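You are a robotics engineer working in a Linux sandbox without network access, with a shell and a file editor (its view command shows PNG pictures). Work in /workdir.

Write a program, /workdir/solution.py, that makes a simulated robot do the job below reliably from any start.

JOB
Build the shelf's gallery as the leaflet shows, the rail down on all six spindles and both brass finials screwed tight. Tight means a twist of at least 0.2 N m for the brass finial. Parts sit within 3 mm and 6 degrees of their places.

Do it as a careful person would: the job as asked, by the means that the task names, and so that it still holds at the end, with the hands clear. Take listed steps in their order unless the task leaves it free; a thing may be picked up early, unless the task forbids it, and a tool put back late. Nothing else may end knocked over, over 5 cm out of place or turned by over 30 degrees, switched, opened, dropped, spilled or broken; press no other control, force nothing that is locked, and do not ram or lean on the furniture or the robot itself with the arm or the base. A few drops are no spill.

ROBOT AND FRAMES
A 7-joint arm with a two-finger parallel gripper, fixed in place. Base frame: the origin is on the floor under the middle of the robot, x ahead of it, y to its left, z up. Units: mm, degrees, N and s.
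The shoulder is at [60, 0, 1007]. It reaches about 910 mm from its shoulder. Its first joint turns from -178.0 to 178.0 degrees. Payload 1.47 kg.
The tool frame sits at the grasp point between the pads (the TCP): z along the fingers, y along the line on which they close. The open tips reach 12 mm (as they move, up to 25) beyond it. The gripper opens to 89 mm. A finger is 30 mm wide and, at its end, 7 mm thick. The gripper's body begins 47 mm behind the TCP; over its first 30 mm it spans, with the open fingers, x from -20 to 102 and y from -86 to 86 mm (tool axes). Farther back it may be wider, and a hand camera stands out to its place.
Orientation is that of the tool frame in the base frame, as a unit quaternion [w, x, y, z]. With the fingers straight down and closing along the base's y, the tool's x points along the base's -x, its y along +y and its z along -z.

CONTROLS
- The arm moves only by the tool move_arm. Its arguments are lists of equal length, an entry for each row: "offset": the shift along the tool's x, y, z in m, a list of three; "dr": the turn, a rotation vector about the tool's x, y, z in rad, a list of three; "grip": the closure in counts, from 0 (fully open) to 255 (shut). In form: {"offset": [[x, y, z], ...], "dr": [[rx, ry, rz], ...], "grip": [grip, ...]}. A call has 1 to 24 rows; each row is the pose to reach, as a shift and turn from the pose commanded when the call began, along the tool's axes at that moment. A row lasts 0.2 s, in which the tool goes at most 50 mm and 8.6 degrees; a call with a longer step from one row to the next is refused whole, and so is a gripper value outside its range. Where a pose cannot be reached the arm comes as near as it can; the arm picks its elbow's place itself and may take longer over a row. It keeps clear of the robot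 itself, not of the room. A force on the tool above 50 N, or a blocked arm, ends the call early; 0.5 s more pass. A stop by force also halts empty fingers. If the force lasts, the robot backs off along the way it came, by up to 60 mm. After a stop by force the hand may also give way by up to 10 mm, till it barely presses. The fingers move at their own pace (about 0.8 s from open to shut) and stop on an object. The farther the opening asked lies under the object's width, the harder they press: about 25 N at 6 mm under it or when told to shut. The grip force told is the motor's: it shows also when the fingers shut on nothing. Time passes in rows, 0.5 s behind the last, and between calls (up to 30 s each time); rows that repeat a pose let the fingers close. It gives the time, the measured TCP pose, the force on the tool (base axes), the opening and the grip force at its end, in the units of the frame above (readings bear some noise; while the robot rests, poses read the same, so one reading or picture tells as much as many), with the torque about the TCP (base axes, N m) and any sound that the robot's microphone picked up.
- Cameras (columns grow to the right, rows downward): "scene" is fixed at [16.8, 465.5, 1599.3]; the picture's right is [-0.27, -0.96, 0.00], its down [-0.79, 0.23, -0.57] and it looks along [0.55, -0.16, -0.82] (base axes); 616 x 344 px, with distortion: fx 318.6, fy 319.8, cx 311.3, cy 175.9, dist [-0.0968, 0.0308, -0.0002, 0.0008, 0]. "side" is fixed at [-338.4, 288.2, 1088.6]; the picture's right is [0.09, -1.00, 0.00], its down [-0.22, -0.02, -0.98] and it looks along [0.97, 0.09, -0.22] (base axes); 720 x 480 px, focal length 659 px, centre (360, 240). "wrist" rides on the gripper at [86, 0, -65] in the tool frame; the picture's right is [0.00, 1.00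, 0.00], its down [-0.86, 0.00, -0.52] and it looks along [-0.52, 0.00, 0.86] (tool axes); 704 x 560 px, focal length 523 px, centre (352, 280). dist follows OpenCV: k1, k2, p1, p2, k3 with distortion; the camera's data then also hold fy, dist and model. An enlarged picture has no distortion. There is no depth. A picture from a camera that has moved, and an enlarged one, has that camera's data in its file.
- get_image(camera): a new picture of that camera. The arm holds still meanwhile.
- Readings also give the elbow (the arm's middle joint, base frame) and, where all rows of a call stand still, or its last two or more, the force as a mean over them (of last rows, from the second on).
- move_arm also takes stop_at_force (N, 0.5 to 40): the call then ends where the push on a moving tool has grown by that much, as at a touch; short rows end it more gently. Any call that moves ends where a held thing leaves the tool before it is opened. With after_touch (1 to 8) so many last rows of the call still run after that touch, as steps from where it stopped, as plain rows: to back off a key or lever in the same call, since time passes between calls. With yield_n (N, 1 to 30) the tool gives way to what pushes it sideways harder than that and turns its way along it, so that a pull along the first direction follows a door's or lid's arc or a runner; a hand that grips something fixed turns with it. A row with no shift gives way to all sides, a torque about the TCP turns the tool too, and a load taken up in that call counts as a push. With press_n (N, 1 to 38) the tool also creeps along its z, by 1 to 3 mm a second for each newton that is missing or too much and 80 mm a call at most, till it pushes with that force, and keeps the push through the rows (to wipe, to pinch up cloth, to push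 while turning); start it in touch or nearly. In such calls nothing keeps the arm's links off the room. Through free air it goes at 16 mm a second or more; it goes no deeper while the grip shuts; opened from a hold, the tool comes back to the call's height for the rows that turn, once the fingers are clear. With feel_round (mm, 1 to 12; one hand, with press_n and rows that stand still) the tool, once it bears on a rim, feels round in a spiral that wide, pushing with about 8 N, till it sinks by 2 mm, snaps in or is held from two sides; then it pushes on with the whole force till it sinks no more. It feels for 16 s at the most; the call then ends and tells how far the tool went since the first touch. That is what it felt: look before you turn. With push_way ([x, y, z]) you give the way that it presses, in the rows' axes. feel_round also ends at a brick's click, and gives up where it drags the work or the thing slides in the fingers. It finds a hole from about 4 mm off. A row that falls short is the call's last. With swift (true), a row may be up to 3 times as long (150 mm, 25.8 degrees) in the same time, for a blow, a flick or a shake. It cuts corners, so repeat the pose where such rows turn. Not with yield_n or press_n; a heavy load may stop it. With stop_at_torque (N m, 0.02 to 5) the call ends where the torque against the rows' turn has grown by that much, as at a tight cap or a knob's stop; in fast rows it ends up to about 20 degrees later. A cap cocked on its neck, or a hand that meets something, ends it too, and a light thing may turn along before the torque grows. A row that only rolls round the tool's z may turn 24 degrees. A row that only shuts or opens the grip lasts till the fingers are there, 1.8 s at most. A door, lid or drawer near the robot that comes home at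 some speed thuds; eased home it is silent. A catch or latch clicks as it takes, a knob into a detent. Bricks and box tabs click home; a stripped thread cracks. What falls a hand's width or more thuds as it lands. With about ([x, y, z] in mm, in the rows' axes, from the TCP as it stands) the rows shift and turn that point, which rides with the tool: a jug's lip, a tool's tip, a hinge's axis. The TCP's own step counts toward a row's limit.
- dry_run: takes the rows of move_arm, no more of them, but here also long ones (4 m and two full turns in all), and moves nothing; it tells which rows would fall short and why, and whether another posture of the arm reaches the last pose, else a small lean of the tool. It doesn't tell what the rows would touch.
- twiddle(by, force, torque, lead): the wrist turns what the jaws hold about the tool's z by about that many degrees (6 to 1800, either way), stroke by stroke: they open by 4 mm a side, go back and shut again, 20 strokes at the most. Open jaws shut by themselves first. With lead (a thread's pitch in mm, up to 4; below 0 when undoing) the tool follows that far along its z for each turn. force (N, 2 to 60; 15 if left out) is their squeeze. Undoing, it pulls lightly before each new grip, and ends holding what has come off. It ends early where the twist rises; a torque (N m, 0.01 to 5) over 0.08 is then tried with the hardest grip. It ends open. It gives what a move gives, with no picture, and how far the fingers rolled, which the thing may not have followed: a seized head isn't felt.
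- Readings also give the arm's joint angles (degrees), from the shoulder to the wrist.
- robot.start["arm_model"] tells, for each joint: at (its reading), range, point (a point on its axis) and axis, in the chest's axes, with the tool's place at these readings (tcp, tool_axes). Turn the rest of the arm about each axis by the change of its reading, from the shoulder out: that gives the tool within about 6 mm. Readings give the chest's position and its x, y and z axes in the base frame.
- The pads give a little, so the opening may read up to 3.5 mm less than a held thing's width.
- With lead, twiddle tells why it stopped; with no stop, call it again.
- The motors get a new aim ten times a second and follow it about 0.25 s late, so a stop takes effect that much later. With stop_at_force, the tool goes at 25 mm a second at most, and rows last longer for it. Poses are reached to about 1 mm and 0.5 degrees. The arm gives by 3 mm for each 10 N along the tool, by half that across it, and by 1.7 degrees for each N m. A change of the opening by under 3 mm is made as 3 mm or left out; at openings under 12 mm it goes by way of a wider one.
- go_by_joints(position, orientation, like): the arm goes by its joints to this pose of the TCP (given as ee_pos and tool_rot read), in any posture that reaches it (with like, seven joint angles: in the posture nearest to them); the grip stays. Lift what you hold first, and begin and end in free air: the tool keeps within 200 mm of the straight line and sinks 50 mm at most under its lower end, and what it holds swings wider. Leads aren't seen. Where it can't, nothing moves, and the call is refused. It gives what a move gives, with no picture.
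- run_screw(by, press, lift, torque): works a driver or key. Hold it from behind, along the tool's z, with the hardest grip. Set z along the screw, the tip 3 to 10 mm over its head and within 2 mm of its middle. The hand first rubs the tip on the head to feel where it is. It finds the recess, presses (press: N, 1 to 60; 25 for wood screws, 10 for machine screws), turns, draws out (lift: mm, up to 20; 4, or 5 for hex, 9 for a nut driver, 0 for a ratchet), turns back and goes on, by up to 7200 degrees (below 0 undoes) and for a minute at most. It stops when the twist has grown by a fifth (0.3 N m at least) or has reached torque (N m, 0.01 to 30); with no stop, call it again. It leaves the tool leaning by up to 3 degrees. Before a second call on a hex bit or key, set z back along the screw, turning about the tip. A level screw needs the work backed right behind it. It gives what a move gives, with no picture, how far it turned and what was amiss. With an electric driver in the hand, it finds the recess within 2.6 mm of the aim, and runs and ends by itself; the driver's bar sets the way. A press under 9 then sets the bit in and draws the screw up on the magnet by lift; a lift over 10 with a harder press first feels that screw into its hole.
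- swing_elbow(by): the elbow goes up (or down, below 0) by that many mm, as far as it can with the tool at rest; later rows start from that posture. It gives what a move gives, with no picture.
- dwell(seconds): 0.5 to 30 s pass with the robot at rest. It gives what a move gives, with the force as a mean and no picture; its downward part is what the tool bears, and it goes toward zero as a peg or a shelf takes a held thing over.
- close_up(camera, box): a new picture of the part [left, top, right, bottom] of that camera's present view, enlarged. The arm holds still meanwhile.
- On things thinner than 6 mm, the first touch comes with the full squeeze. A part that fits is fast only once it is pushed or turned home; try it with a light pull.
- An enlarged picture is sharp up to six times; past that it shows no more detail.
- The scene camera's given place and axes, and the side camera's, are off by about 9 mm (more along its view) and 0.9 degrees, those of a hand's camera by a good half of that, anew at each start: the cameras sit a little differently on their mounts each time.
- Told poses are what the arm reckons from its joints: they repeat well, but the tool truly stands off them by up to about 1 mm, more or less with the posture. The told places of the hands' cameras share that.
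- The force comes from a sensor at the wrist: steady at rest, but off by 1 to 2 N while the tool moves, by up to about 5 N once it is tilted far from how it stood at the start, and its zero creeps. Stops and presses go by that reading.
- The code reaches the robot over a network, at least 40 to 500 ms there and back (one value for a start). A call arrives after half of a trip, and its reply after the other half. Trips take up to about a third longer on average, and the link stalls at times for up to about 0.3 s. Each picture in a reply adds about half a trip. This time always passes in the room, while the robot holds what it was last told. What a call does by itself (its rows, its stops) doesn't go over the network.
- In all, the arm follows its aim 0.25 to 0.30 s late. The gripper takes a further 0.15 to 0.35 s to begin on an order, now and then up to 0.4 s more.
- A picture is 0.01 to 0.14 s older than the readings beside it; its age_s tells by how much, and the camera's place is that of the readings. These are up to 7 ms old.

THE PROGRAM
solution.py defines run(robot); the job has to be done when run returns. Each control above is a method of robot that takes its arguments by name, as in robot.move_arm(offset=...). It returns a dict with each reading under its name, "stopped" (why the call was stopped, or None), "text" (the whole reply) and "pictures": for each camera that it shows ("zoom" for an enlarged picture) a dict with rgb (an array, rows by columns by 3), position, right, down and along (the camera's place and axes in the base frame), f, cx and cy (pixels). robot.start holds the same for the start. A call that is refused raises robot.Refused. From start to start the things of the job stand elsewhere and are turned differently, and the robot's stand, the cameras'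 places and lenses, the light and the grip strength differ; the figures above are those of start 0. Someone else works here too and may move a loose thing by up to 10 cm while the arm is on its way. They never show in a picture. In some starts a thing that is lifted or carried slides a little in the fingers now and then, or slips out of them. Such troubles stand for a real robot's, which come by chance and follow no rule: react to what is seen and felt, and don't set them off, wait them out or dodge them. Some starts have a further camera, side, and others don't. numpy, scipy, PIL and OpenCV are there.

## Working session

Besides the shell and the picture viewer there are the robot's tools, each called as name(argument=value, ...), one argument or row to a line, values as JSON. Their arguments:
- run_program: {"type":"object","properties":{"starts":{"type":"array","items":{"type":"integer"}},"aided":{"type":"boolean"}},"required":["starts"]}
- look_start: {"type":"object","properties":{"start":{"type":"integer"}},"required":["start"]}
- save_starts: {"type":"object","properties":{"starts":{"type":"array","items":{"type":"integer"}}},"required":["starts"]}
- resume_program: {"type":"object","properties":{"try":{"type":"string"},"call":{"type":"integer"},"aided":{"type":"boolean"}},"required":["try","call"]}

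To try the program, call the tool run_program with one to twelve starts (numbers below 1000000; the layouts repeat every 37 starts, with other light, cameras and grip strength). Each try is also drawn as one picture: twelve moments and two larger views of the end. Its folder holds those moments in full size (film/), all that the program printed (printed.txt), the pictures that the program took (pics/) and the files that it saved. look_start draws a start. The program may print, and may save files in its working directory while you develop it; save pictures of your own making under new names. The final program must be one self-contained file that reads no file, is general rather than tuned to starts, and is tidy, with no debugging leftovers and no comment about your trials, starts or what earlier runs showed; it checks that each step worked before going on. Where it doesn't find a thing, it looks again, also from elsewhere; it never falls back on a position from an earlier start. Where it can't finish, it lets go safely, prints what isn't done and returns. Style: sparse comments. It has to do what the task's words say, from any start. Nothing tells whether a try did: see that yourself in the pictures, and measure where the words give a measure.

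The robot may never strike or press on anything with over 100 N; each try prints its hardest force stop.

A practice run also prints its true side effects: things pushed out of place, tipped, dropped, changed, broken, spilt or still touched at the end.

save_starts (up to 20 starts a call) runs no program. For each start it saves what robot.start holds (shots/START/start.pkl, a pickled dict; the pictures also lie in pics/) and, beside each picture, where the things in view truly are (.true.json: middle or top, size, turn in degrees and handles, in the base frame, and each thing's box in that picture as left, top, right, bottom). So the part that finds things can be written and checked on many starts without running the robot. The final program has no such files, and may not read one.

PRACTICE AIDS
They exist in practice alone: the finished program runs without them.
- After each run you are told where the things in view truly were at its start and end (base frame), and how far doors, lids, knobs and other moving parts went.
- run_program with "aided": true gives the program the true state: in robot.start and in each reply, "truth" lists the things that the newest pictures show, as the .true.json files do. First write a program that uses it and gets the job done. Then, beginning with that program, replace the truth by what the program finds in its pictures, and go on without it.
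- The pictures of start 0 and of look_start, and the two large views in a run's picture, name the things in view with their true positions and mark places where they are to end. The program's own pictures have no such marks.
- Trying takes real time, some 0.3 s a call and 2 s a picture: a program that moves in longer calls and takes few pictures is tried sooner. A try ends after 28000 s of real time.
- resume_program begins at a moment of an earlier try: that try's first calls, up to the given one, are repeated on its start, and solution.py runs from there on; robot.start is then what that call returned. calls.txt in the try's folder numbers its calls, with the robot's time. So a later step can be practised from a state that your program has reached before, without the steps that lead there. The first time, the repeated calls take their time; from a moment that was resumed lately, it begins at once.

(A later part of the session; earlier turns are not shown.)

View /workdir/v/a.png

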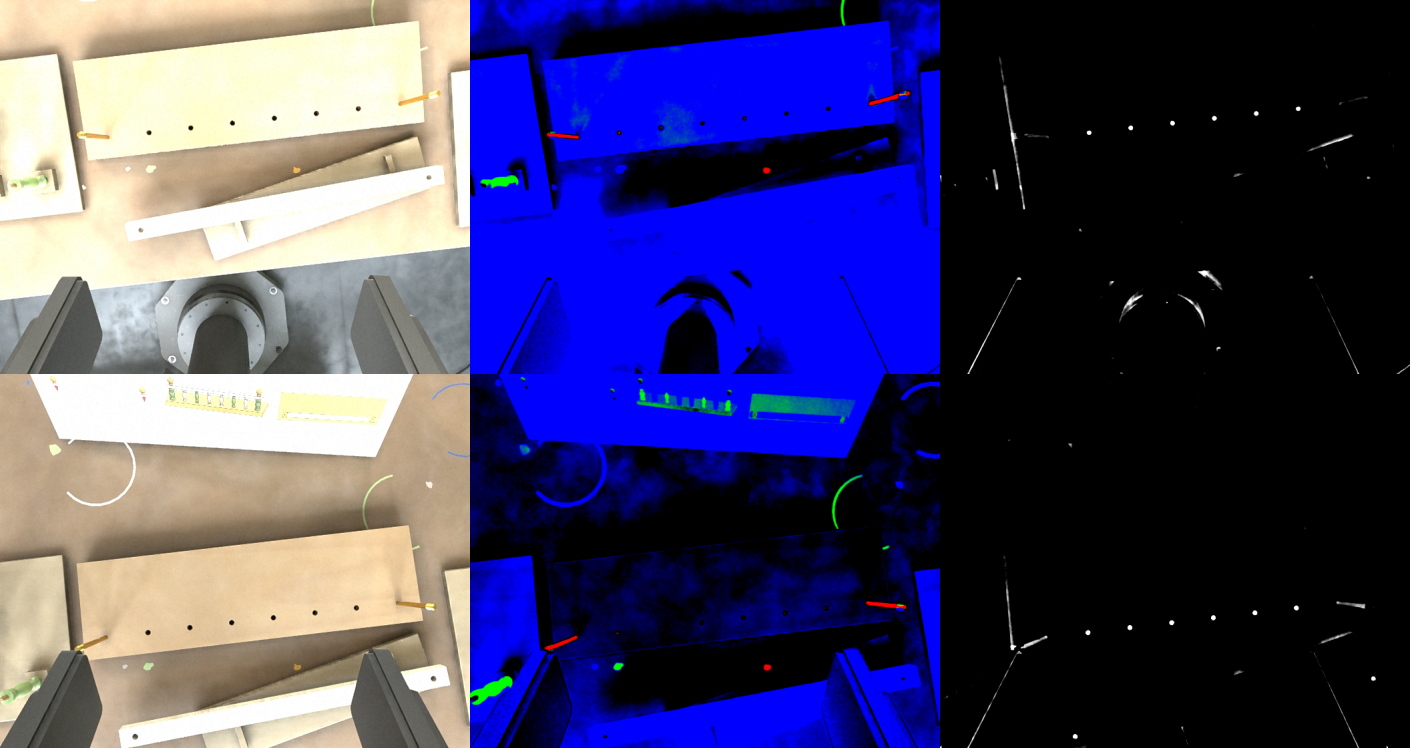

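```bash
cd /workdir && wc -l src/*.py && cat src/b_vision.py
```

```text
   162 src/a_base.py
   282 src/b_vision.py
    59 src/c_kinds.py
   101 src/d_space.py
   250 src/e_arm.py
   367 src/f_find.py
   320 src/g_scene.py
   230 src/h_plan.py
   434 src/i_job.py
  2205 total


CAMERA = pose(frame([-0.517, 0, 0.856], [-0.856, 0, -0.517]), [86, 0, -64.3])


class Lens:
    """What is learnt about the wrist camera: the error of its mount and how pine looks to it."""

    def __init__(self):
        self.mount = np.eye(4)
        self.pine = np.log([167, 142, 110]).astype(np.float32)


class View:
    """A wrist picture with its camera."""

    def __init__(self, picture, lens, opening, load=None):
        u, _, v = np.linalg.svd(np.column_stack([picture['right'], picture['down'], picture['along']]))
        self.told = pose(u @ v, picture['position'])
        self.tool = self.told @ inv(CAMERA)
        self.f = float(picture['f'])
        self.centre = np.array([picture['cx'], picture['cy']]) - 0.5
        self.rgb = np.asarray(picture['rgb'])
        self.size = np.array(self.rgb.shape[1::-1])
        self.opening = opening
        self.hand = finger_pieces(opening) + ([] if load is None else [load])
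        self.logs = np.log(cv2.GaussianBlur(self.rgb.astype(np.float32), (0, 0), 0.8) + 12)
        self.adopt(lens)

    def adopt(self, lens):
        self.pose = self.told @ lens.mount
        self.back = inv(self.pose)
        self.eye = self.pose[:3, 3]
        self.pine = lens.pine
        self.maps = {}
        hand = silhouette(self, self.tool, self.hand)
        self.free = 1 - cv2.dilate(hand, np.ones((2 * int(0.005 * self.f) + 1,) * 2, np.uint8))

    def project(self, P):
        c = apply(self.back, P)
        return c[..., :2] / np.maximum(c[..., 2:], 1.0) * self.f + self.centre

    def scale(self, P):
        """Pixels per millimetre at P."""
        return self.f / max(apply(self.back, P)[2], 1.0)

    def on_level(self, uv, z):
        uv = np.asarray(uv, float)
        ray = np.concatenate([(uv - self.centre) / self.f, np.ones(uv.shape[:-1] + (1,))], -1) @ self.pose[:3, :3].T
        return self.eye + ray * ((z - self.eye[2]) / np.minimum(ray[..., 2:], -1e-3))

    def inside(self, uv, margin=0):
        return np.all((uv >= margin) & (uv <= self.size - 1 - margin), -1)

    def sees(self, P, margin=2):
        uv = self.project(P)
        return self.inside(uv, margin) & (lookup(self.free, uv) > 0)

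    def colour(self, name):
        """From 0 to 1, how much each pixel has that colour."""
        if not self.maps:
            red, light, blue = cv2.split(self.logs - self.pine)
            red, blue = red - light, blue - light
            green = np.minimum(ramp(-red - 0.8 * blue, 0.1, 0.24), ramp(-red, 0.1, 0.18)) * ramp(light, -1.3, -1)
            brass = ramp(0.7 * red - blue, 0.15, 0.33)
            gleam = ramp(light, 0.15, 0.3) * ramp(red - blue, -0.4, -0.25)
            brass = np.maximum(brass, gleam * cv2.morphologyEx(brass, cv2.MORPH_CLOSE, np.ones((21, 21), np.uint8)))
            white = ramp(blue - red + 0.25 * light, 0.15, 0.3) * ramp(light, -0.7, -0.3) * (1 - np.maximum(green, brass))
            grey = ramp(-cv2.blur(red + 0.55 * blue, (3, 3)), -0.04, 0.05)
            plain = ramp(light, -1.2, -0.9) * (1 - np.maximum(np.maximum(white, green), brass))
            self.maps = {'green': green, 'brass': brass, 'white': white, 'grey': grey * plain, 'brown': (1 - grey) * plain}
        return self.maps[name]

    def spots(self, scale):
        """How much darker each pixel is than what lies round it, for spots as small as a hole."""
        kernel = cv2.getStructuringElement(cv2.MORPH_RECT, (int(11 * scale) | 1,) * 2)
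        return cv2.morphologyEx(self.logs.mean(2), cv2.MORPH_BLACKHAT, kernel)


def ramp(x, low, high):
    return np.clip((x - low) / (high - low), 0, 1)


def lookup(image, uv):
    i = np.clip(np.rint(uv), 0, np.array(image.shape[1::-1]) - 1).astype(int)
    return image[i[..., 1], i[..., 0]]


def sample(image, uv):
    uv = np.asarray(uv, np.float32)
    return cv2.remap(image, uv[..., 0], uv[..., 1], cv2.INTER_LINEAR, borderMode=cv2.BORDER_REPLICATE)


def paint(shape, outlines):
    mask = np.zeros(shape, np.uint8)
    for uv in outlines:
        cv2.fillConvexPoly(mask, cv2.convexHull(np.clip(uv * 16, -2e5, 2e5).astype(np.int32)), 1, cv2.LINE_8, 4)
    return mask


def silhouette(view, T, pieces):
    return paint(view.rgb.shape[:2], [view.project(apply(T, p)) for p in pieces])


def box(x, y, z):
    return np.array([[a, b, c] for a in x for b in y for c in z], float)


def ring(r, z, n=48):
    t = np.arange(n) * 2 * math.pi / n
    return np.column_stack([r * np.cos(t), r * np.sin(t), np.full(n, z)])


def lathe(profile, n=48):
    return [np.vstack([ring(r0, z0, n), ring(r1, z1, n)]) for (z0, r0), (z1, r1) in zip(profile, profile[1:]) if z1 > z0]


def mirrored(half):
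    return [(-z, r) for z, r in half[::-1]] + half


def tip_reach(opening):
    """How far the finger tips stand beyond the TCP."""
    return math.sqrt(55.0 ** 2 - (opening / 2 - 8.8) ** 2) - 29.7


def finger_pieces(opening):
    pieces = [box((-15.2, 15.2), (0, 7), (-39, 0)), box((-8, 8), (7, 14), (-39, -7)),
              box((-15, 15), (1, 21), (-60, -36)), box((-12, 12), (5, 36), (-70, -50))]
    return [(p + [0, opening / 2, tip_reach(opening)]) * [1, side, 1] for side in (1, -1) for p in pieces]


def outline(view, T, pieces, step):
    """Points of the silhouette of a union of convex pieces, with their outward normals in the picture."""
    shapes = [view.project(apply(T, p)) for p in pieces]
    points, normals = [], []
    for piece, uv in zip(pieces, shapes):
        i = cv2.convexHull(uv.astype(np.float32), returnPoints=False, clockwise=False)[:, 0]
        j = np.roll(i, -1)
        length = np.linalg.norm(piece[j] - piece[i], axis=1) + 1e-9
        total = np.concatenate([[0], np.cumsum(length)])
        s = np.arange(step / 2, total[-1], step)
        k = np.searchsorted(total, s) - 1
        t = ((s - total[k]) / length[k])[:, None]
        points.append(piece[i[k]] * (1 - t) + piece[j[k]] * t)
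        normals.append(unit(uv[j] - uv[i])[k][:, ::-1] * [1, -1])
    points, normals = np.vstack(points), np.vstack(normals)
    uv = view.project(apply(T, points))
    keep = view.inside(uv, 4)
    if len(pieces) > 1:
        mask = paint(view.rgb.shape[:2], shapes)
        keep &= (lookup(mask, uv + 1.8 * normals) == 0) & (lookup(mask, uv + 3.5 * normals) == 0)
    return points[keep], normals[keep]


# Weights on log R, G, B that rise from the surroundings into a thing of that colour.
TINTS = {'green': (-3.0, 3.6, -0.6), 'brass': (0.6, 0.6, -1.2), 'white': (-1.2, 0.0, 1.7), 'dark': (-0.6, -0.3, 0.0),
         'grey': (-3.0, 4.5, -1.2), 'pine': (0.3, 1.2, -1.2)}


def find_edges(view, uv, normals, tint, reach):
    """For each point, the offset along its normal to the best edge, and that edge's strength; with no tint any edge counts."""
    t = np.arange(-math.ceil(reach) - 3, math.ceil(reach) + 4, 1.0)
    line = uv[:, None] + t[None, :, None] * normals[:, None]
    side = normals[:, None, ::-1] * [1.0, -1.0]
    logs = sum(sample(view.logs, line + k * side) for k in (-1, 0, 1)) / 3
    drop = (logs[:, :-4] + 2 * logs[:, 1:-3] - 2 * logs[:, 3:-1] - logs[:, 4:]) / 3
    signed = drop @ TINTS[tint] if tint else 0.4 * np.linalg.norm(drop, axis=2)
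    strength = np.maximum(signed, 0) + 0.15 * np.linalg.norm(drop, axis=2) * (signed > -0.02)
    strength[:, 1:-1] *= (strength[:, 1:-1] >= strength[:, :-2]) & (strength[:, 1:-1] >= strength[:, 2:])
    t, strength = t[3:-3], strength[:, 1:-1]
    best = np.argmax(np.sqrt(strength) * np.exp(-0.25 * (t / reach) ** 2), 1)
    # The lens blurs in linear light, so that is where the edge is halfway.
    offset, span = t[best], np.arange(-3, 3.1, 0.5)
    for _ in range(2):
        line = uv[:, None] + (offset[:, None] + span)[..., None] * normals[:, None]
        light = sum(sample(view.rgb, line + k * side).astype(float) ** 2.2 for k in (-1, 0, 1))
        inner, outer = light[:, :2].mean(1), light[:, -2:].mean(1)
        way = (inner - outer) / (inner + outer + 1) ** 2
        share = np.einsum('ijk,ik->ij', light - outer[:, None], way) / (np.sum((inner - outer) * way, 1)[:, None] + 1e-12)
        offset = offset + np.clip(np.clip(share[:, 1:-1], -0.1, 1.1).sum(1) * 0.5 - 2.75, -1, 1)
    return offset, strength[np.arange(len(uv)), best]


def fit(place, spreads, views, contour, reaches):
    """Moves a model's contours onto the pictures' edges.

    place(x) is the model's pose and spreads the range expected of x; contour(view, T) lists
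    (points, normals, tint); reaches are the search ranges in mm. Returns the pose and the
    share of the contour that lies on an edge.
    """
    x = np.zeros(len(spreads))
    prior = np.diag(1 / np.square(np.array(spreads, float)))
    for reach in list(reaches) + [None]:
        T = place(x)
        nearby = [T] + [place(x + d) for d in np.eye(len(x)) * 1e-3]
        misses, slopes, weights, hits = [], [], [], []
        for view in views:
            for points, normals, tint in contour(view, T):
                if len(points) < 3:
                    continue
                uv = np.array([view.project(apply(M, points)) for M in nearby])
                scale = view.scale(apply(T, points.mean(0)))
                pixels = max((reach or reaches[-1]) * scale, 2.0)
                offset, strength = find_edges(view, uv[0], normals, tint, pixels)
                spread = max(0.3 * pixels, 0.6)
                misses.append(offset / spread)
                slopes.append(np.sum((uv[1:] - uv[0]) * normals, 2).T / 1e-3 / spread)
                weights.append(0.3 * ramp(strength, 0.02, 0.1))
                hits.append((np.abs(offset) < max(1.0, 0.35 * scale)) & (strength > 0.03))
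        if not hits:
            return T, 0.0
        if reach is None:
            return T, np.concatenate(hits).sum() / max(sum(map(len, hits)), 12)
        r, J, weight = np.concatenate(misses), np.vstack(slopes), np.concatenate(weights)
        move = np.zeros(len(x))
        for soft in (4.0, 3.0, 2.0, 1.6, 1.6):
            w = weight / (1 + ((J @ move - r) / soft) ** 2) ** 2
            move = np.linalg.solve(J.T @ (J * w[:, None]) + prior, J.T @ (w * r) - prior @ x)
        x += move


def nudged(T, x):
    """T shifted by x[:3] mm and turned by x[3:] degrees about its own axes."""
    return T @ pose(from_rotvec(np.radians(np.append(x[3:], np.zeros(6 - len(x))))), x[:3])


def slid(T, x):
    """A flat thing's pose, shifted by x[:3] mm and turned by x[3] degrees about the vertical."""
    return T @ pose(turn(UP, x[3]), x[:3])


class Plan:
    """The pictures laid out on a level grid, for finding flat shapes."""
    CELL = 2.5

    def __init__(self, views, level):
        feet = np.array([v.on_level(v.centre, level) for v in views])
        self.middle = (feet.min(0) + feet.max(0)) / 2
        self.n = int((np.linalg.norm(feet - self.middle, axis=1).max() + 330) / self.CELL)
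        span = np.arange(-self.n, self.n + 1) * self.CELL
        self.grid = np.stack(np.meshgrid(span, span, [0]), -1)[:, :, 0] + flat(self.middle)
        self.views = views

    def layer(self, image_of, level):
        """The mean of what the pictures show at that level; 0 where none sees it."""
        total, count = np.zeros((2,) + self.grid.shape[:2], np.float32)
        for view in self.views:
            uv = view.project(self.grid + level * UP)
            seen = sample(view.free, uv) * view.inside(uv, 2)
            total += seen * sample(image_of(view), uv)
            count += seen
        return total / np.maximum(count, 1)

    def cover(self, T, piece):
        return paint(self.grid.shape[:2], [(apply(T, piece) - self.middle)[:, :2] / self.CELL + self.n])

    def match(self, terms, level, headings):
        """The best pose for a pattern and its score; each term is a layer, a weight and a rectangle (x, x, y, y)."""
        size, pad = 2 * self.n + 1, 100
        best = (None, -math.inf)
        for deg in headings:
            M = cv2.getRotationMatrix2D((self.n, self.n), float(deg), 1) + [[0, 0, pad], [0, 0, pad]]
            sums, score = {}, 0
            for layer, weight, rectangle in terms:
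                if id(layer) not in sums:
                    sums[id(layer)] = cv2.integral(cv2.warpAffine(layer, M, (size + 2 * pad,) * 2), sdepth=cv2.CV_32F)
                x0, x1, y0, y1 = (int(math.floor(v / self.CELL + 1)) + pad for v in rectangle)
                S = sums[id(layer)]
                strip = S[y1:y1 + size] - S[y0:y0 + size]
                score = score + (strip[:, x1:x1 + size] - strip[:, x0:x0 + size]) * (weight / (x1 - x0) / (y1 - y0))
            _, top, _, (i, j) = cv2.minMaxLoc(score)
            if top > best[1]:
                R = turn(UP, deg)
                best = (pose(R, flat(self.middle) + R @ [i - self.n, j - self.n, 0] * self.CELL + level * UP), top)
        return best


def surround(layer, weight, x, y, width):
    """Pattern terms for the four strips round a rectangle."""
    return [(layer, weight / 4, r) for r in ((-x - width, -x, -y, y), (x, x + width, -y, y),
                                             (-x, x, -y - width, -y), (-x, x, y, y + width))]
```

```bash
cd /workdir && cat src/f_find.py
```

```text
class Part:
    def __init__(self, kind, T):
        self.kind, self.pose = kind, T

    @property
    def centre(self):
        return self.pose[:3, 3]

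    @property
    def axis(self):
        return self.pose[:3, 2]

    @property
    def unrest(self):
        """From 0 to 0.2, how far its tilt is from those in which it rests by itself."""
        tilts = (0, *self.kind.tilts) + (180,) * self.kind.reversible
        return 0.2 * ramp(np.abs(np.subtract(tilts, angle(self.axis, UP))).min(), 5, 20)


def hole_contour(view, T, centres, radius):
    points, normals = [np.zeros((0, 3))], [np.zeros((0, 2))]
    for centre in centres:
        rim = ring(radius, 0, 16) + centre
        if view.sees(apply(T, rim), 6).all():
            points.append(rim)
            normals.append(unit(view.project(apply(T, rim + ring(0.1, 0, 16))) - view.project(apply(T, rim))))
    return np.vstack(points), np.vstack(normals), 'dark'


def visible(view, T, contour, space=None, skip=()):
    """The contour without what the fingers or other things hide."""
    out = []
    for points, normals, tint in contour:
        world = apply(T, points)
        keep = view.sees(world, 4)
        if space and keep.any():
            keep[keep] = ~space.hidden(view.eye, world[keep], skip)
        out.append((points[keep], normals[keep], tint))
    return out


def fit_block(views, T0, corners, tint, reaches, spreads=(6, 6, 1.5, 3)):
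    """Fits a box that lies flat."""
    return fit(lambda x: slid(T0, x), spreads, views,
               lambda view, T: visible(view, T, [(*outline(view, T, [corners], 5), tint)]), reaches)


def fit_part(views, part, reaches, spreads=(5, 5, 5, 12, 12), space=None, skip=()):
    T, share = fit(lambda x: nudged(part.pose, x), spreads, views,
                   lambda view, T: visible(view, T, part.kind.contour(view, T), space, [part, *skip]), reaches)
    return Part(part.kind, T), share


def fit_held(view, kind, hold):
    """A part's pose in the fingers and the share of its edges that show; it may have slid or swung from hold."""
    expected = len(kind.creases(view, view.tool @ hold)[0][0])

    def fitted(start, spreads, reaches=(0.9, 0.6, 0.4)):
        T, share = fit(lambda x: view.tool @ nudged(start, x), spreads, [view], kind.creases, reaches)
        (points, normals, _), found = kind.creases(view, T)[0], inv(view.tool) @ T
        if len(points) < 12:
            return -math.inf, found, 0.0
        offset, strength = find_edges(view, view.project(apply(T, points)), normals, None, 2.0)
        match = np.mean(np.exp(-0.8 * offset ** 2) * ramp(strength, 0.01, 0.05)) * math.sqrt(len(points) / max(len(points), expected))
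        return match - 0.012 * np.log1p(np.square(gap(found, hold)) / 2.25).sum(), found, share

    slopes = [cv2.Sobel(cv2.GaussianBlur(view.logs.mean(2), (0, 0), 0.9), cv2.CV_32F, *d) for d in ((1, 0), (0, 1))]
    slides = box(np.arange(-8, 8.1, 0.7), [0], np.arange(-16, 16.1, 0.7))

    def best_slide(deg):
        start = nudged(hold, [0, 0, 0, 0, deg])
        points, normals, _ = kind.creases(view, view.tool @ start)[0]
        if len(points) < 12:
            return 0.0, start
        uv, (nu, nv) = view.project(apply(view.tool @ start, points + slides[:, None])), normals.T
        du, dv = (sample(g, uv) for g in slopes)
        edge = np.clip(np.abs(du * nu + dv * nv) - 1.5 * np.abs(du * nv - dv * nu), 0, 0.15)
        score = np.mean(edge * view.inside(uv), 1)
        return score.max(), nudged(start, slides[score.argmax()])

    swung = [start for _, start in sorted(map(best_slide, np.arange(-40, 41, 2.5)), key=lambda r: -r[0])[:8]]
    options = [fitted(hold, (0.4, 0.5, 0.4, 0.5, 0.7))] + [fitted(start, (2, 0.5, 2, 0.5, 0.7)) for start in (hold, best_slide(0)[1])]
    options += [fitted(start, (6, 0.5, 6, 0.7, 8), (0.9, 0.6, 0.4, 0.4, 0.4)) for start in [hold] + swung]
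    return max(options, key=lambda o: o[0])[1:]


def find_row(views, level, seated, railed):
    """Roughly where the shelf's row is, from its holes and rods and from what already stands on it."""
    plan = Plan(views, level)
    if railed:
        return plan.match(rail_pattern(plan, level + 66), level, range(0, 180, 1))

    def widened(image_of, z):
        def image(view):
            scale = view.scale(view.on_level(view.centre, level))
            return cv2.dilate(image_of(view, scale), np.ones((int(12 * scale) | 1,) * 2, np.uint8))
        return plan.layer(image, level + z)

    holes = widened(lambda view, scale: ramp(view.spots(scale), 0.4, 0.7), 0)
    layers = {tint: widened(lambda view, _: view.colour(tint), 40) for tint in ('brass', 'green', 'white')}
    terms = []
    for k, (x, _, _) in enumerate(SLOTS):
        layer = layers[ROW[k].tint] if k in seated else layers['brass'] if ROW[k] is POST else holes
        terms.append((layer, 1 / 8, (x - 3, x + 3, -3, 3)))
        terms += [(layer, -1 / 16, (x + d - 3, x + d + 3, -3, 3)) for d in (-26, 26)]
    terms.append((layers['white'], -0.5 * (not seated), (-150, 150, -8, 8)))
    return plan.match(terms, level, np.arange(0, 360 if seated else 180, 1.5))


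def hole_centres(view, row):
    """The slots whose holes show in a picture, with the holes' middles."""
    scale = view.scale(row[:3, 3])
    spots = view.spots(scale) * view.free
    _, _, stats, centres = cv2.connectedComponentsWithStats((spots > 0.4).astype(np.uint8))
    area, longest = stats[:, 4] / scale ** 2, stats[:, 2:4].max(1) / scale
    centres = centres[(area > 12) & (area < 70) & (longest < 12)]
    out = []
    for slot in SLOTS[1:-1]:
        P = apply(row, slot)
        off = np.linalg.norm(view.on_level(centres, P[2]) - P, axis=1)
        if len(off) and off.min() < 20:
            middle = centres[off.argmin()]
            rim = view.project(P + ring(HOLE_RADIUS, 0, 24)) - view.project(P)
            normals = unit(np.roll(rim, -1, 0) - np.roll(rim, 1, 0))[:, ::-1] * [-1, 1]
            for _ in range(2):
                offset, _ = find_edges(view, middle + rim, normals, 'dark', 2)
                middle = middle + np.linalg.lstsq(normals, offset, rcond=None)[0]
            if view.sees(view.on_level(middle + 1.5 * rim, P[2]), 2).all():
                out.append((slot, middle))
    return out


def calibrate(views, row):
    """The camera's mount and the row's pose, from the holes seen from several sides, and the fit's error in pixels."""
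    sightings = [(view, slot, uv) for view in views for slot, uv in hole_centres(view, row)]
    if len(sightings) < 14:
        return np.eye(4), row, math.inf

    def misses(x):
        mount, T = nudged(np.eye(4), x[:6]), slid(row, x[6:])
        seen = [(view, apply(inv(view.told @ mount) @ T, slot), uv) for view, slot, uv in sightings]
        return np.concatenate([c[:2] / c[2] * view.f + view.centre - uv for view, c, uv in seen] + [x[:3] / 30])

    result = least_squares(misses, np.zeros(10), loss='soft_l1', f_scale=0.5)
    return nudged(np.eye(4), result.x[:6]), slid(row, result.x[6:]), np.percentile(np.abs(result.fun), 85)


def rail_pattern(plan, level):
    white = plan.layer(lambda view: view.colour('white'), level)
    return [(white, 1, (-197, 197, -6, 6))] + [(white, -0.5, (-200, 200, y, y + 10)) for y in (-28, 18)] \
        + [(white, -0.05, (x, x + 15, -6, 6)) for x in (-218, 203)]


def rail_contour(view, T):
    """The rail's outline, the edge between the two long faces that show, and its end holes."""
    eye, half = apply(inv(T), view.eye), RAIL.max(0)
    corner = np.sign(eye) * half
    contour = [(*outline(view, T, [RAIL], 3), 'white')]
    if np.all(np.abs(eye[1:]) - half[1:] > 0.12 * norm(eye[1:])):
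        points = box(np.arange(-195, 196, 4), [corner[1]], [corner[2]])
        along = view.project(apply(T, points + [1, 0, 0])) - view.project(apply(T, points))
        seen = view.inside(view.project(apply(T, points)), 4)
        contour.append((points[seen], unit(along[seen])[:, ::-1] * [1, -1], None))
    ends = [P for P in SLOTS[::7] + [0, 0, corner[2]] if angle(eye - P, corner * UP) < 60]
    return contour + [hole_contour(view, T, ends, HOLE_RADIUS + 0.3)]


def rail_sections(views, T):
    """Poses near T, rolled and shifted across, in which the rail's long edges lie on edges in the pictures."""
    span = np.arange(-24, 24.1, 0.5)
    grid = apply(T, box(np.arange(-190, 191, 10), span, span)).reshape(39, len(span) ** 2, 3)
    sections = []
    for view in views:
        uv = view.project(grid)[view.sees(grid[:, len(span) ** 2 // 2], 20)]
        if len(uv) > 4:
            slope = np.hypot(*np.gradient(view.logs.mean(2)))
            edges = np.sqrt(sample(slope, uv)).sum(0).reshape(len(span), -1)
            sections.append((edges - cv2.blur(edges, (11, 11)), apply(inv(T), view.eye)))
    shifts = box([0], span[26:-26], span[26:-26])
    rated = []
    for roll in range(0, 180, 5):
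        corners = RAIL[:4] @ turn([1, 0, 0], roll).T
        score = np.zeros(len(shifts))
        for edges, eye in sections:
            for corner in sorted(corners, key=lambda c: -c[1:] @ eye[1:])[:3]:
                score += sample(edges, ((shifts + corner)[None, :, :0:-1] + 24) * 2)[0]
        rated.append((score.max(), nudged(T, [*shifts[score.argmax()], roll])))
    return [T] + [start for _, start in sorted(rated, key=lambda r: -r[0])[:10]]


def fit_rail(views, T0, space=None):
    """The rail's pose near T0, whatever its roll, and the share of its edges that show."""
    def fitted(start, reaches, edges):
        return fit(lambda x: nudged(start, x), (8, 8, 8, 25, 3, 3), views,
                   lambda view, T: visible(view, T, rail_contour(view, T)[:edges], space, ['rail']), reaches)

    def best_near(*poses):
        return max((fitted(start, (2, 1.2, 0.8, 0.7), 3) for T in poses for start in rail_sections(views, T)), key=lambda r: r[1])

    best = best_near(T0, fitted(T0, (7, 4, 2), 1)[0])
    if best[1] < 0.8:
        best = best_near(best[0], *(nudged(T0, [0, 0, 0, 0, deg]) for deg in (-2, -1, 1, 2)))
    return best


def fit_held_rail(view, hold):
    """The rail's pose in the fingers and the share of its edges that show; its ends are out of sight."""
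    def contour(view, T):
        # A camera that sits well to one side has that side's finger in front of the rail's edge.
        side = apply(inv(T), view.eye)[1]
        return [(points[keep], normals[keep], tint) for points, normals, tint in rail_contour(view, T)
                for keep in [view.sees(apply(T, points)) | (np.sign(points[:, 1]) * side < 8)]]

    def fitted(start):
        T, share = fit(lambda x: view.tool @ nudged(start, x), (0.01, 0.5, 3, 0.3, 3, 0.5), [view], contour, (3, 1.5, 0.8, 0.5))
        return inv(view.tool) @ T, share
    starts = [turned(shifted(hold, z * UP), turn([0, 1, 0], deg), hold[:3, 3]) for z in (0, 5) for deg in (0, 6, -6, 14, -14)]
    return max(map(fitted, starts), key=lambda r: r[1] - 0.002 * sum(gap(r[0], hold)))


def find_table(plan, table):
    """The outline of as much of the table's top as the pictures show: the rectangle with the clearest border."""
    brown = cv2.blur(plan.layer(lambda view: view.colour('brown'), table), (7, 7))
    kernel, options = np.ones((11, 11), np.uint8), []
    for level in (0.15, 0.25, 0.35, 0.45, 0.6, 0.75):
        mask = cv2.morphologyEx((brown > level).astype(np.uint8), cv2.MORPH_OPEN, kernel)
        _, labels, stats, _ = cv2.connectedComponentsWithStats(mask)
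        large = (stats[:, 4] * plan.CELL ** 2 > 20000)[labels] & (mask > 0)
        if large.any():
            corners = cv2.boxPoints(cv2.minAreaRect(plan.grid[large][:, :2].astype(np.float32)))
            inside = plan.cover(np.eye(4), np.column_stack([corners, np.zeros(4)]))
            border = 2.0 * inside - cv2.erode(inside, kernel) - cv2.dilate(inside, kernel)
            options.append((np.sum(border * brown), corners))
    if not options:
        raise Trouble('the table does not show')
    return max(options, key=lambda o: o[0])[1]


def within(outline, P):
    """How far a point lies inside an outline."""
    return cv2.pointPolygonTest(outline, (float(P[0]), float(P[1])), True)


def find_leaflet(plan, table, shelf):
    def paper(view):
        size = int(14 * view.scale(view.on_level(view.centre, table))) | 1
        return cv2.morphologyEx(view.colour('white'), cv2.MORPH_CLOSE, np.ones((size, size), np.uint8))
    white = plan.layer(paper, table)
    terms = [(white, 0.6, (-205, 205, 3, 25)), (white, 0.4, (-205, 205, 25, 100)), (white, -1, (-210, 210, -25, -3)),
             (white, -0.1, (-240, -213, -10, 25)), (white, -0.1, (213, 240, -10, 25))]
    T, score = plan.match(terms, table, bearing(shelf[:3, 3]) - 90 + np.arange(-70, 71, 1.5))
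    return T if score > 0.6 else None


def find_boards(plan, table, taken, rail):
    """The boards that show, as corners and pose; taken is where none can lie, rail where one may be hidden."""
    level = table + BOARD_HEIGHT
    grey = plan.layer(lambda view: view.colour('grey') + 0.8 * view.colour('white'), level)
    boards = []
    for corners in (SPINDLE_BOARD, SPINDLE_BOARD, RAIL_BOARD):
        x, y, _ = corners.max(0)
        inner = np.where(rail, 0.6, grey * (1 - taken)).astype(np.float32)
        outer = np.where(rail | taken, 0.3, grey).astype(np.float32)
        T, score = plan.match([(inner, 1, (-x, x, -y, y))] + surround(outer, -1, x, y, 12), level, range(0, 180, 2))
        T, share = fit_block(plan.views, T, corners, 'grey', (5, 2.5, 1.5), (6, 6, 1, 3))
        if score > 0.1 and share > 0.25:
            boards.append((corners, T))
            taken = taken | plan.cover(T, corners)
    return boards


def templates(view, kind, R, P, scale, size):
    """A part's silhouette and the band round it, drawn at scale pixels per millimetre."""
    shrink = scale / view.scale(P)
    shapes = [(view.project(apply(pose(R, P), p)) - view.project(P)) * shrink + size for p in kind.rough]
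    inside = paint((2 * size + 1,) * 2, shapes)
    band = cv2.dilate(inside, np.ones((7, 7), np.uint8)) - cv2.dilate(inside, np.ones((3, 3), np.uint8))
    return inside.astype(np.float32), band.astype(np.float32)


def guesses(tint):
    """The ways in which a part of that colour may rest: kind, turn and height of its middle above the support."""
    for kind in (WHITE, GREEN, POST, FINIAL):
        if kind.tint == tint:
            yield kind, np.eye(3), -kind.foot + (10 if kind in (WHITE, GREEN) else 0)
            for tilt in kind.tilts:
                for deg in range(0, 180, 15) if kind.reversible else range(0, 360, 30):
                    yield kind, turn(UP, deg) @ turn([0, 1, 0], tilt), kind.resting_height(tilt)


def best_guesses(layers, tint, around, reach, shelf):
    """The parts of that colour near a point that explain most of the pictures, and how well they do."""
    scale, size, table = 0.7, 32, shelf[2, 3] - SHELF_HEIGHT
    half = size + int((reach + 30) * scale)
    span = np.arange(-reach, reach + 1, 1.5)
    grid = box(span, span, (0, BOARD_HEIGHT, SHELF_HEIGHT)).reshape(len(span), -1, 3) + [around[0], around[1], table]
    beyond = box_distance(apply(inv(shelf), grid)[..., :2], SHELF[0, :2], SHELF[-1, :2])
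    borne = np.where(grid[..., 2] > table + BOARD_HEIGHT + 1, beyond < 10, beyond > -10)
    patches = []
    for view, (evidence, own, unknown) in layers.items():
        if view.inside(view.project(around), -20 * view.scale(around)):
            shrink = scale / view.scale(around)
            M = np.column_stack([np.eye(2) * shrink, half - view.project(around) * shrink])
            evidence, own, unknown = (cv2.warpAffine(a, M, (2 * half + 1,) * 2) for a in (evidence, own, unknown))
            patches.append((view, M, (evidence * unknown, own * unknown, unknown)))
    found = []
    for kind, R, height in guesses(tint) if patches else ():
        score = seen = whole = 0
        for view, M, (evidence, own, known) in patches:
            inside, band = templates(view, kind, R, np.array([around[0], around[1], table + 5 + height]), scale, size)
            uv = view.project(grid + height * UP) @ M[:, :2].T + M[:, 2] - size
            gain, spill, area = (cv2.matchTemplate(a, b, cv2.TM_CCORR) for a, b in ((evidence, inside), (own, band), (known, inside)))
            score = score + sample(gain - 0.8 * spill * area / band.sum(), uv)
            seen, whole = seen + sample(area, uv), max(whole, inside.sum())
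        score = score * (np.abs(grid[..., 2] - table - BOARD_HEIGHT) < 1 if kind.pegged and R[2, 2] == 1 else borne)
        i = np.unravel_index(np.argmax(score), grid.shape[:2])
        found.append((score[i], Part(kind, pose(R, grid[i] + height * UP)), score[i] / max(seen[i], whole)))
    found.sort(key=lambda f: -f[0])
    return [(part, quality) for i, (score, part, quality) in enumerate(found)
            if (i < 8 or part.axis[2] == 1) and score > 0.7 * found[0][0] and quality > 0.15]


def identify(views, layers, tint, around, shelf):
    """The part of that colour near a point, or None."""
    options = best_guesses(layers, tint, around, 40, shelf)
    options = options and best_guesses(layers, tint, options[0][0].centre, 10, shelf)
    fits = [(*fit_part(views, part, (4, 2, 1.2)), quality) for part, quality in options]
    fits = [(share + 0.3 * quality - part.unrest, part) for part, share, quality in fits
            if share > (0.38 if tint == 'brass' else 0.5) + 1.2 * max(0, 0.35 - quality)]
    return max(fits, key=lambda f: f[0])[1] if fits else None


def find_parts(views, known, shelf, top):
    """The loose turned parts in the pictures; known lists the pose and pieces of what isn't one."""
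    unknown, table = {view: view.free.astype(np.float32) for view in views}, shelf[2, 3] - SHELF_HEIGHT

    def explain(T, pieces, margin):
        for view in views:
            unknown[view] *= 1 - cv2.dilate(silhouette(view, T, pieces), np.ones((int(2 * margin * view.scale(T[:3, 3])) | 1,) * 2, np.uint8))

    for T, pieces in known:
        explain(T, pieces, 3)
    parts = []
    for tint in ('green', 'brass', 'white'):
        seeds, layers = [], {}
        for view in views:
            own = view.colour(tint)
            other = np.max([view.colour(t) for t in ('green', 'brass', 'white') if t != tint], 0)
            layers[view] = (2 * own - 1 + other * (1 - own), own, unknown[view])
            scale = view.scale(view.on_level(view.centre, table + 35))
            own = cv2.resize(own * unknown[view], None, fx=0.5 / scale, fy=0.5 / scale, interpolation=cv2.INTER_AREA)
            blob = cv2.GaussianBlur(own, (0, 0), 2.2) - cv2.GaussianBlur(own, (0, 0), 8)
            for v, u in np.argwhere((blob > 0.25) & (blob == cv2.dilate(blob, np.ones((7, 7), np.uint8)))):
                seeds.append((blob[v, u], view, (np.array([u, v]) + 0.5) * 2 * scale - 0.5))
        failed = []
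        for _, view, uv in sorted(seeds, key=lambda seed: -seed[0]):
            around = view.on_level(uv, table + (15 if tint == 'brass' else 35))
            while lookup(unknown[view], uv) and within(top, around) > -25 and not any(norm(around - P) < 15 for P in failed):
                part = identify(views, layers, tint, around, shelf)
                if part and within(top, part.centre) > -5 and all(norm(part.centre - p.centre) > 10 for p in parts):
                    parts.append(part)
                    explain(part.pose, part.kind.rough, 2)
                else:
                    failed.append(around)
    return parts
```

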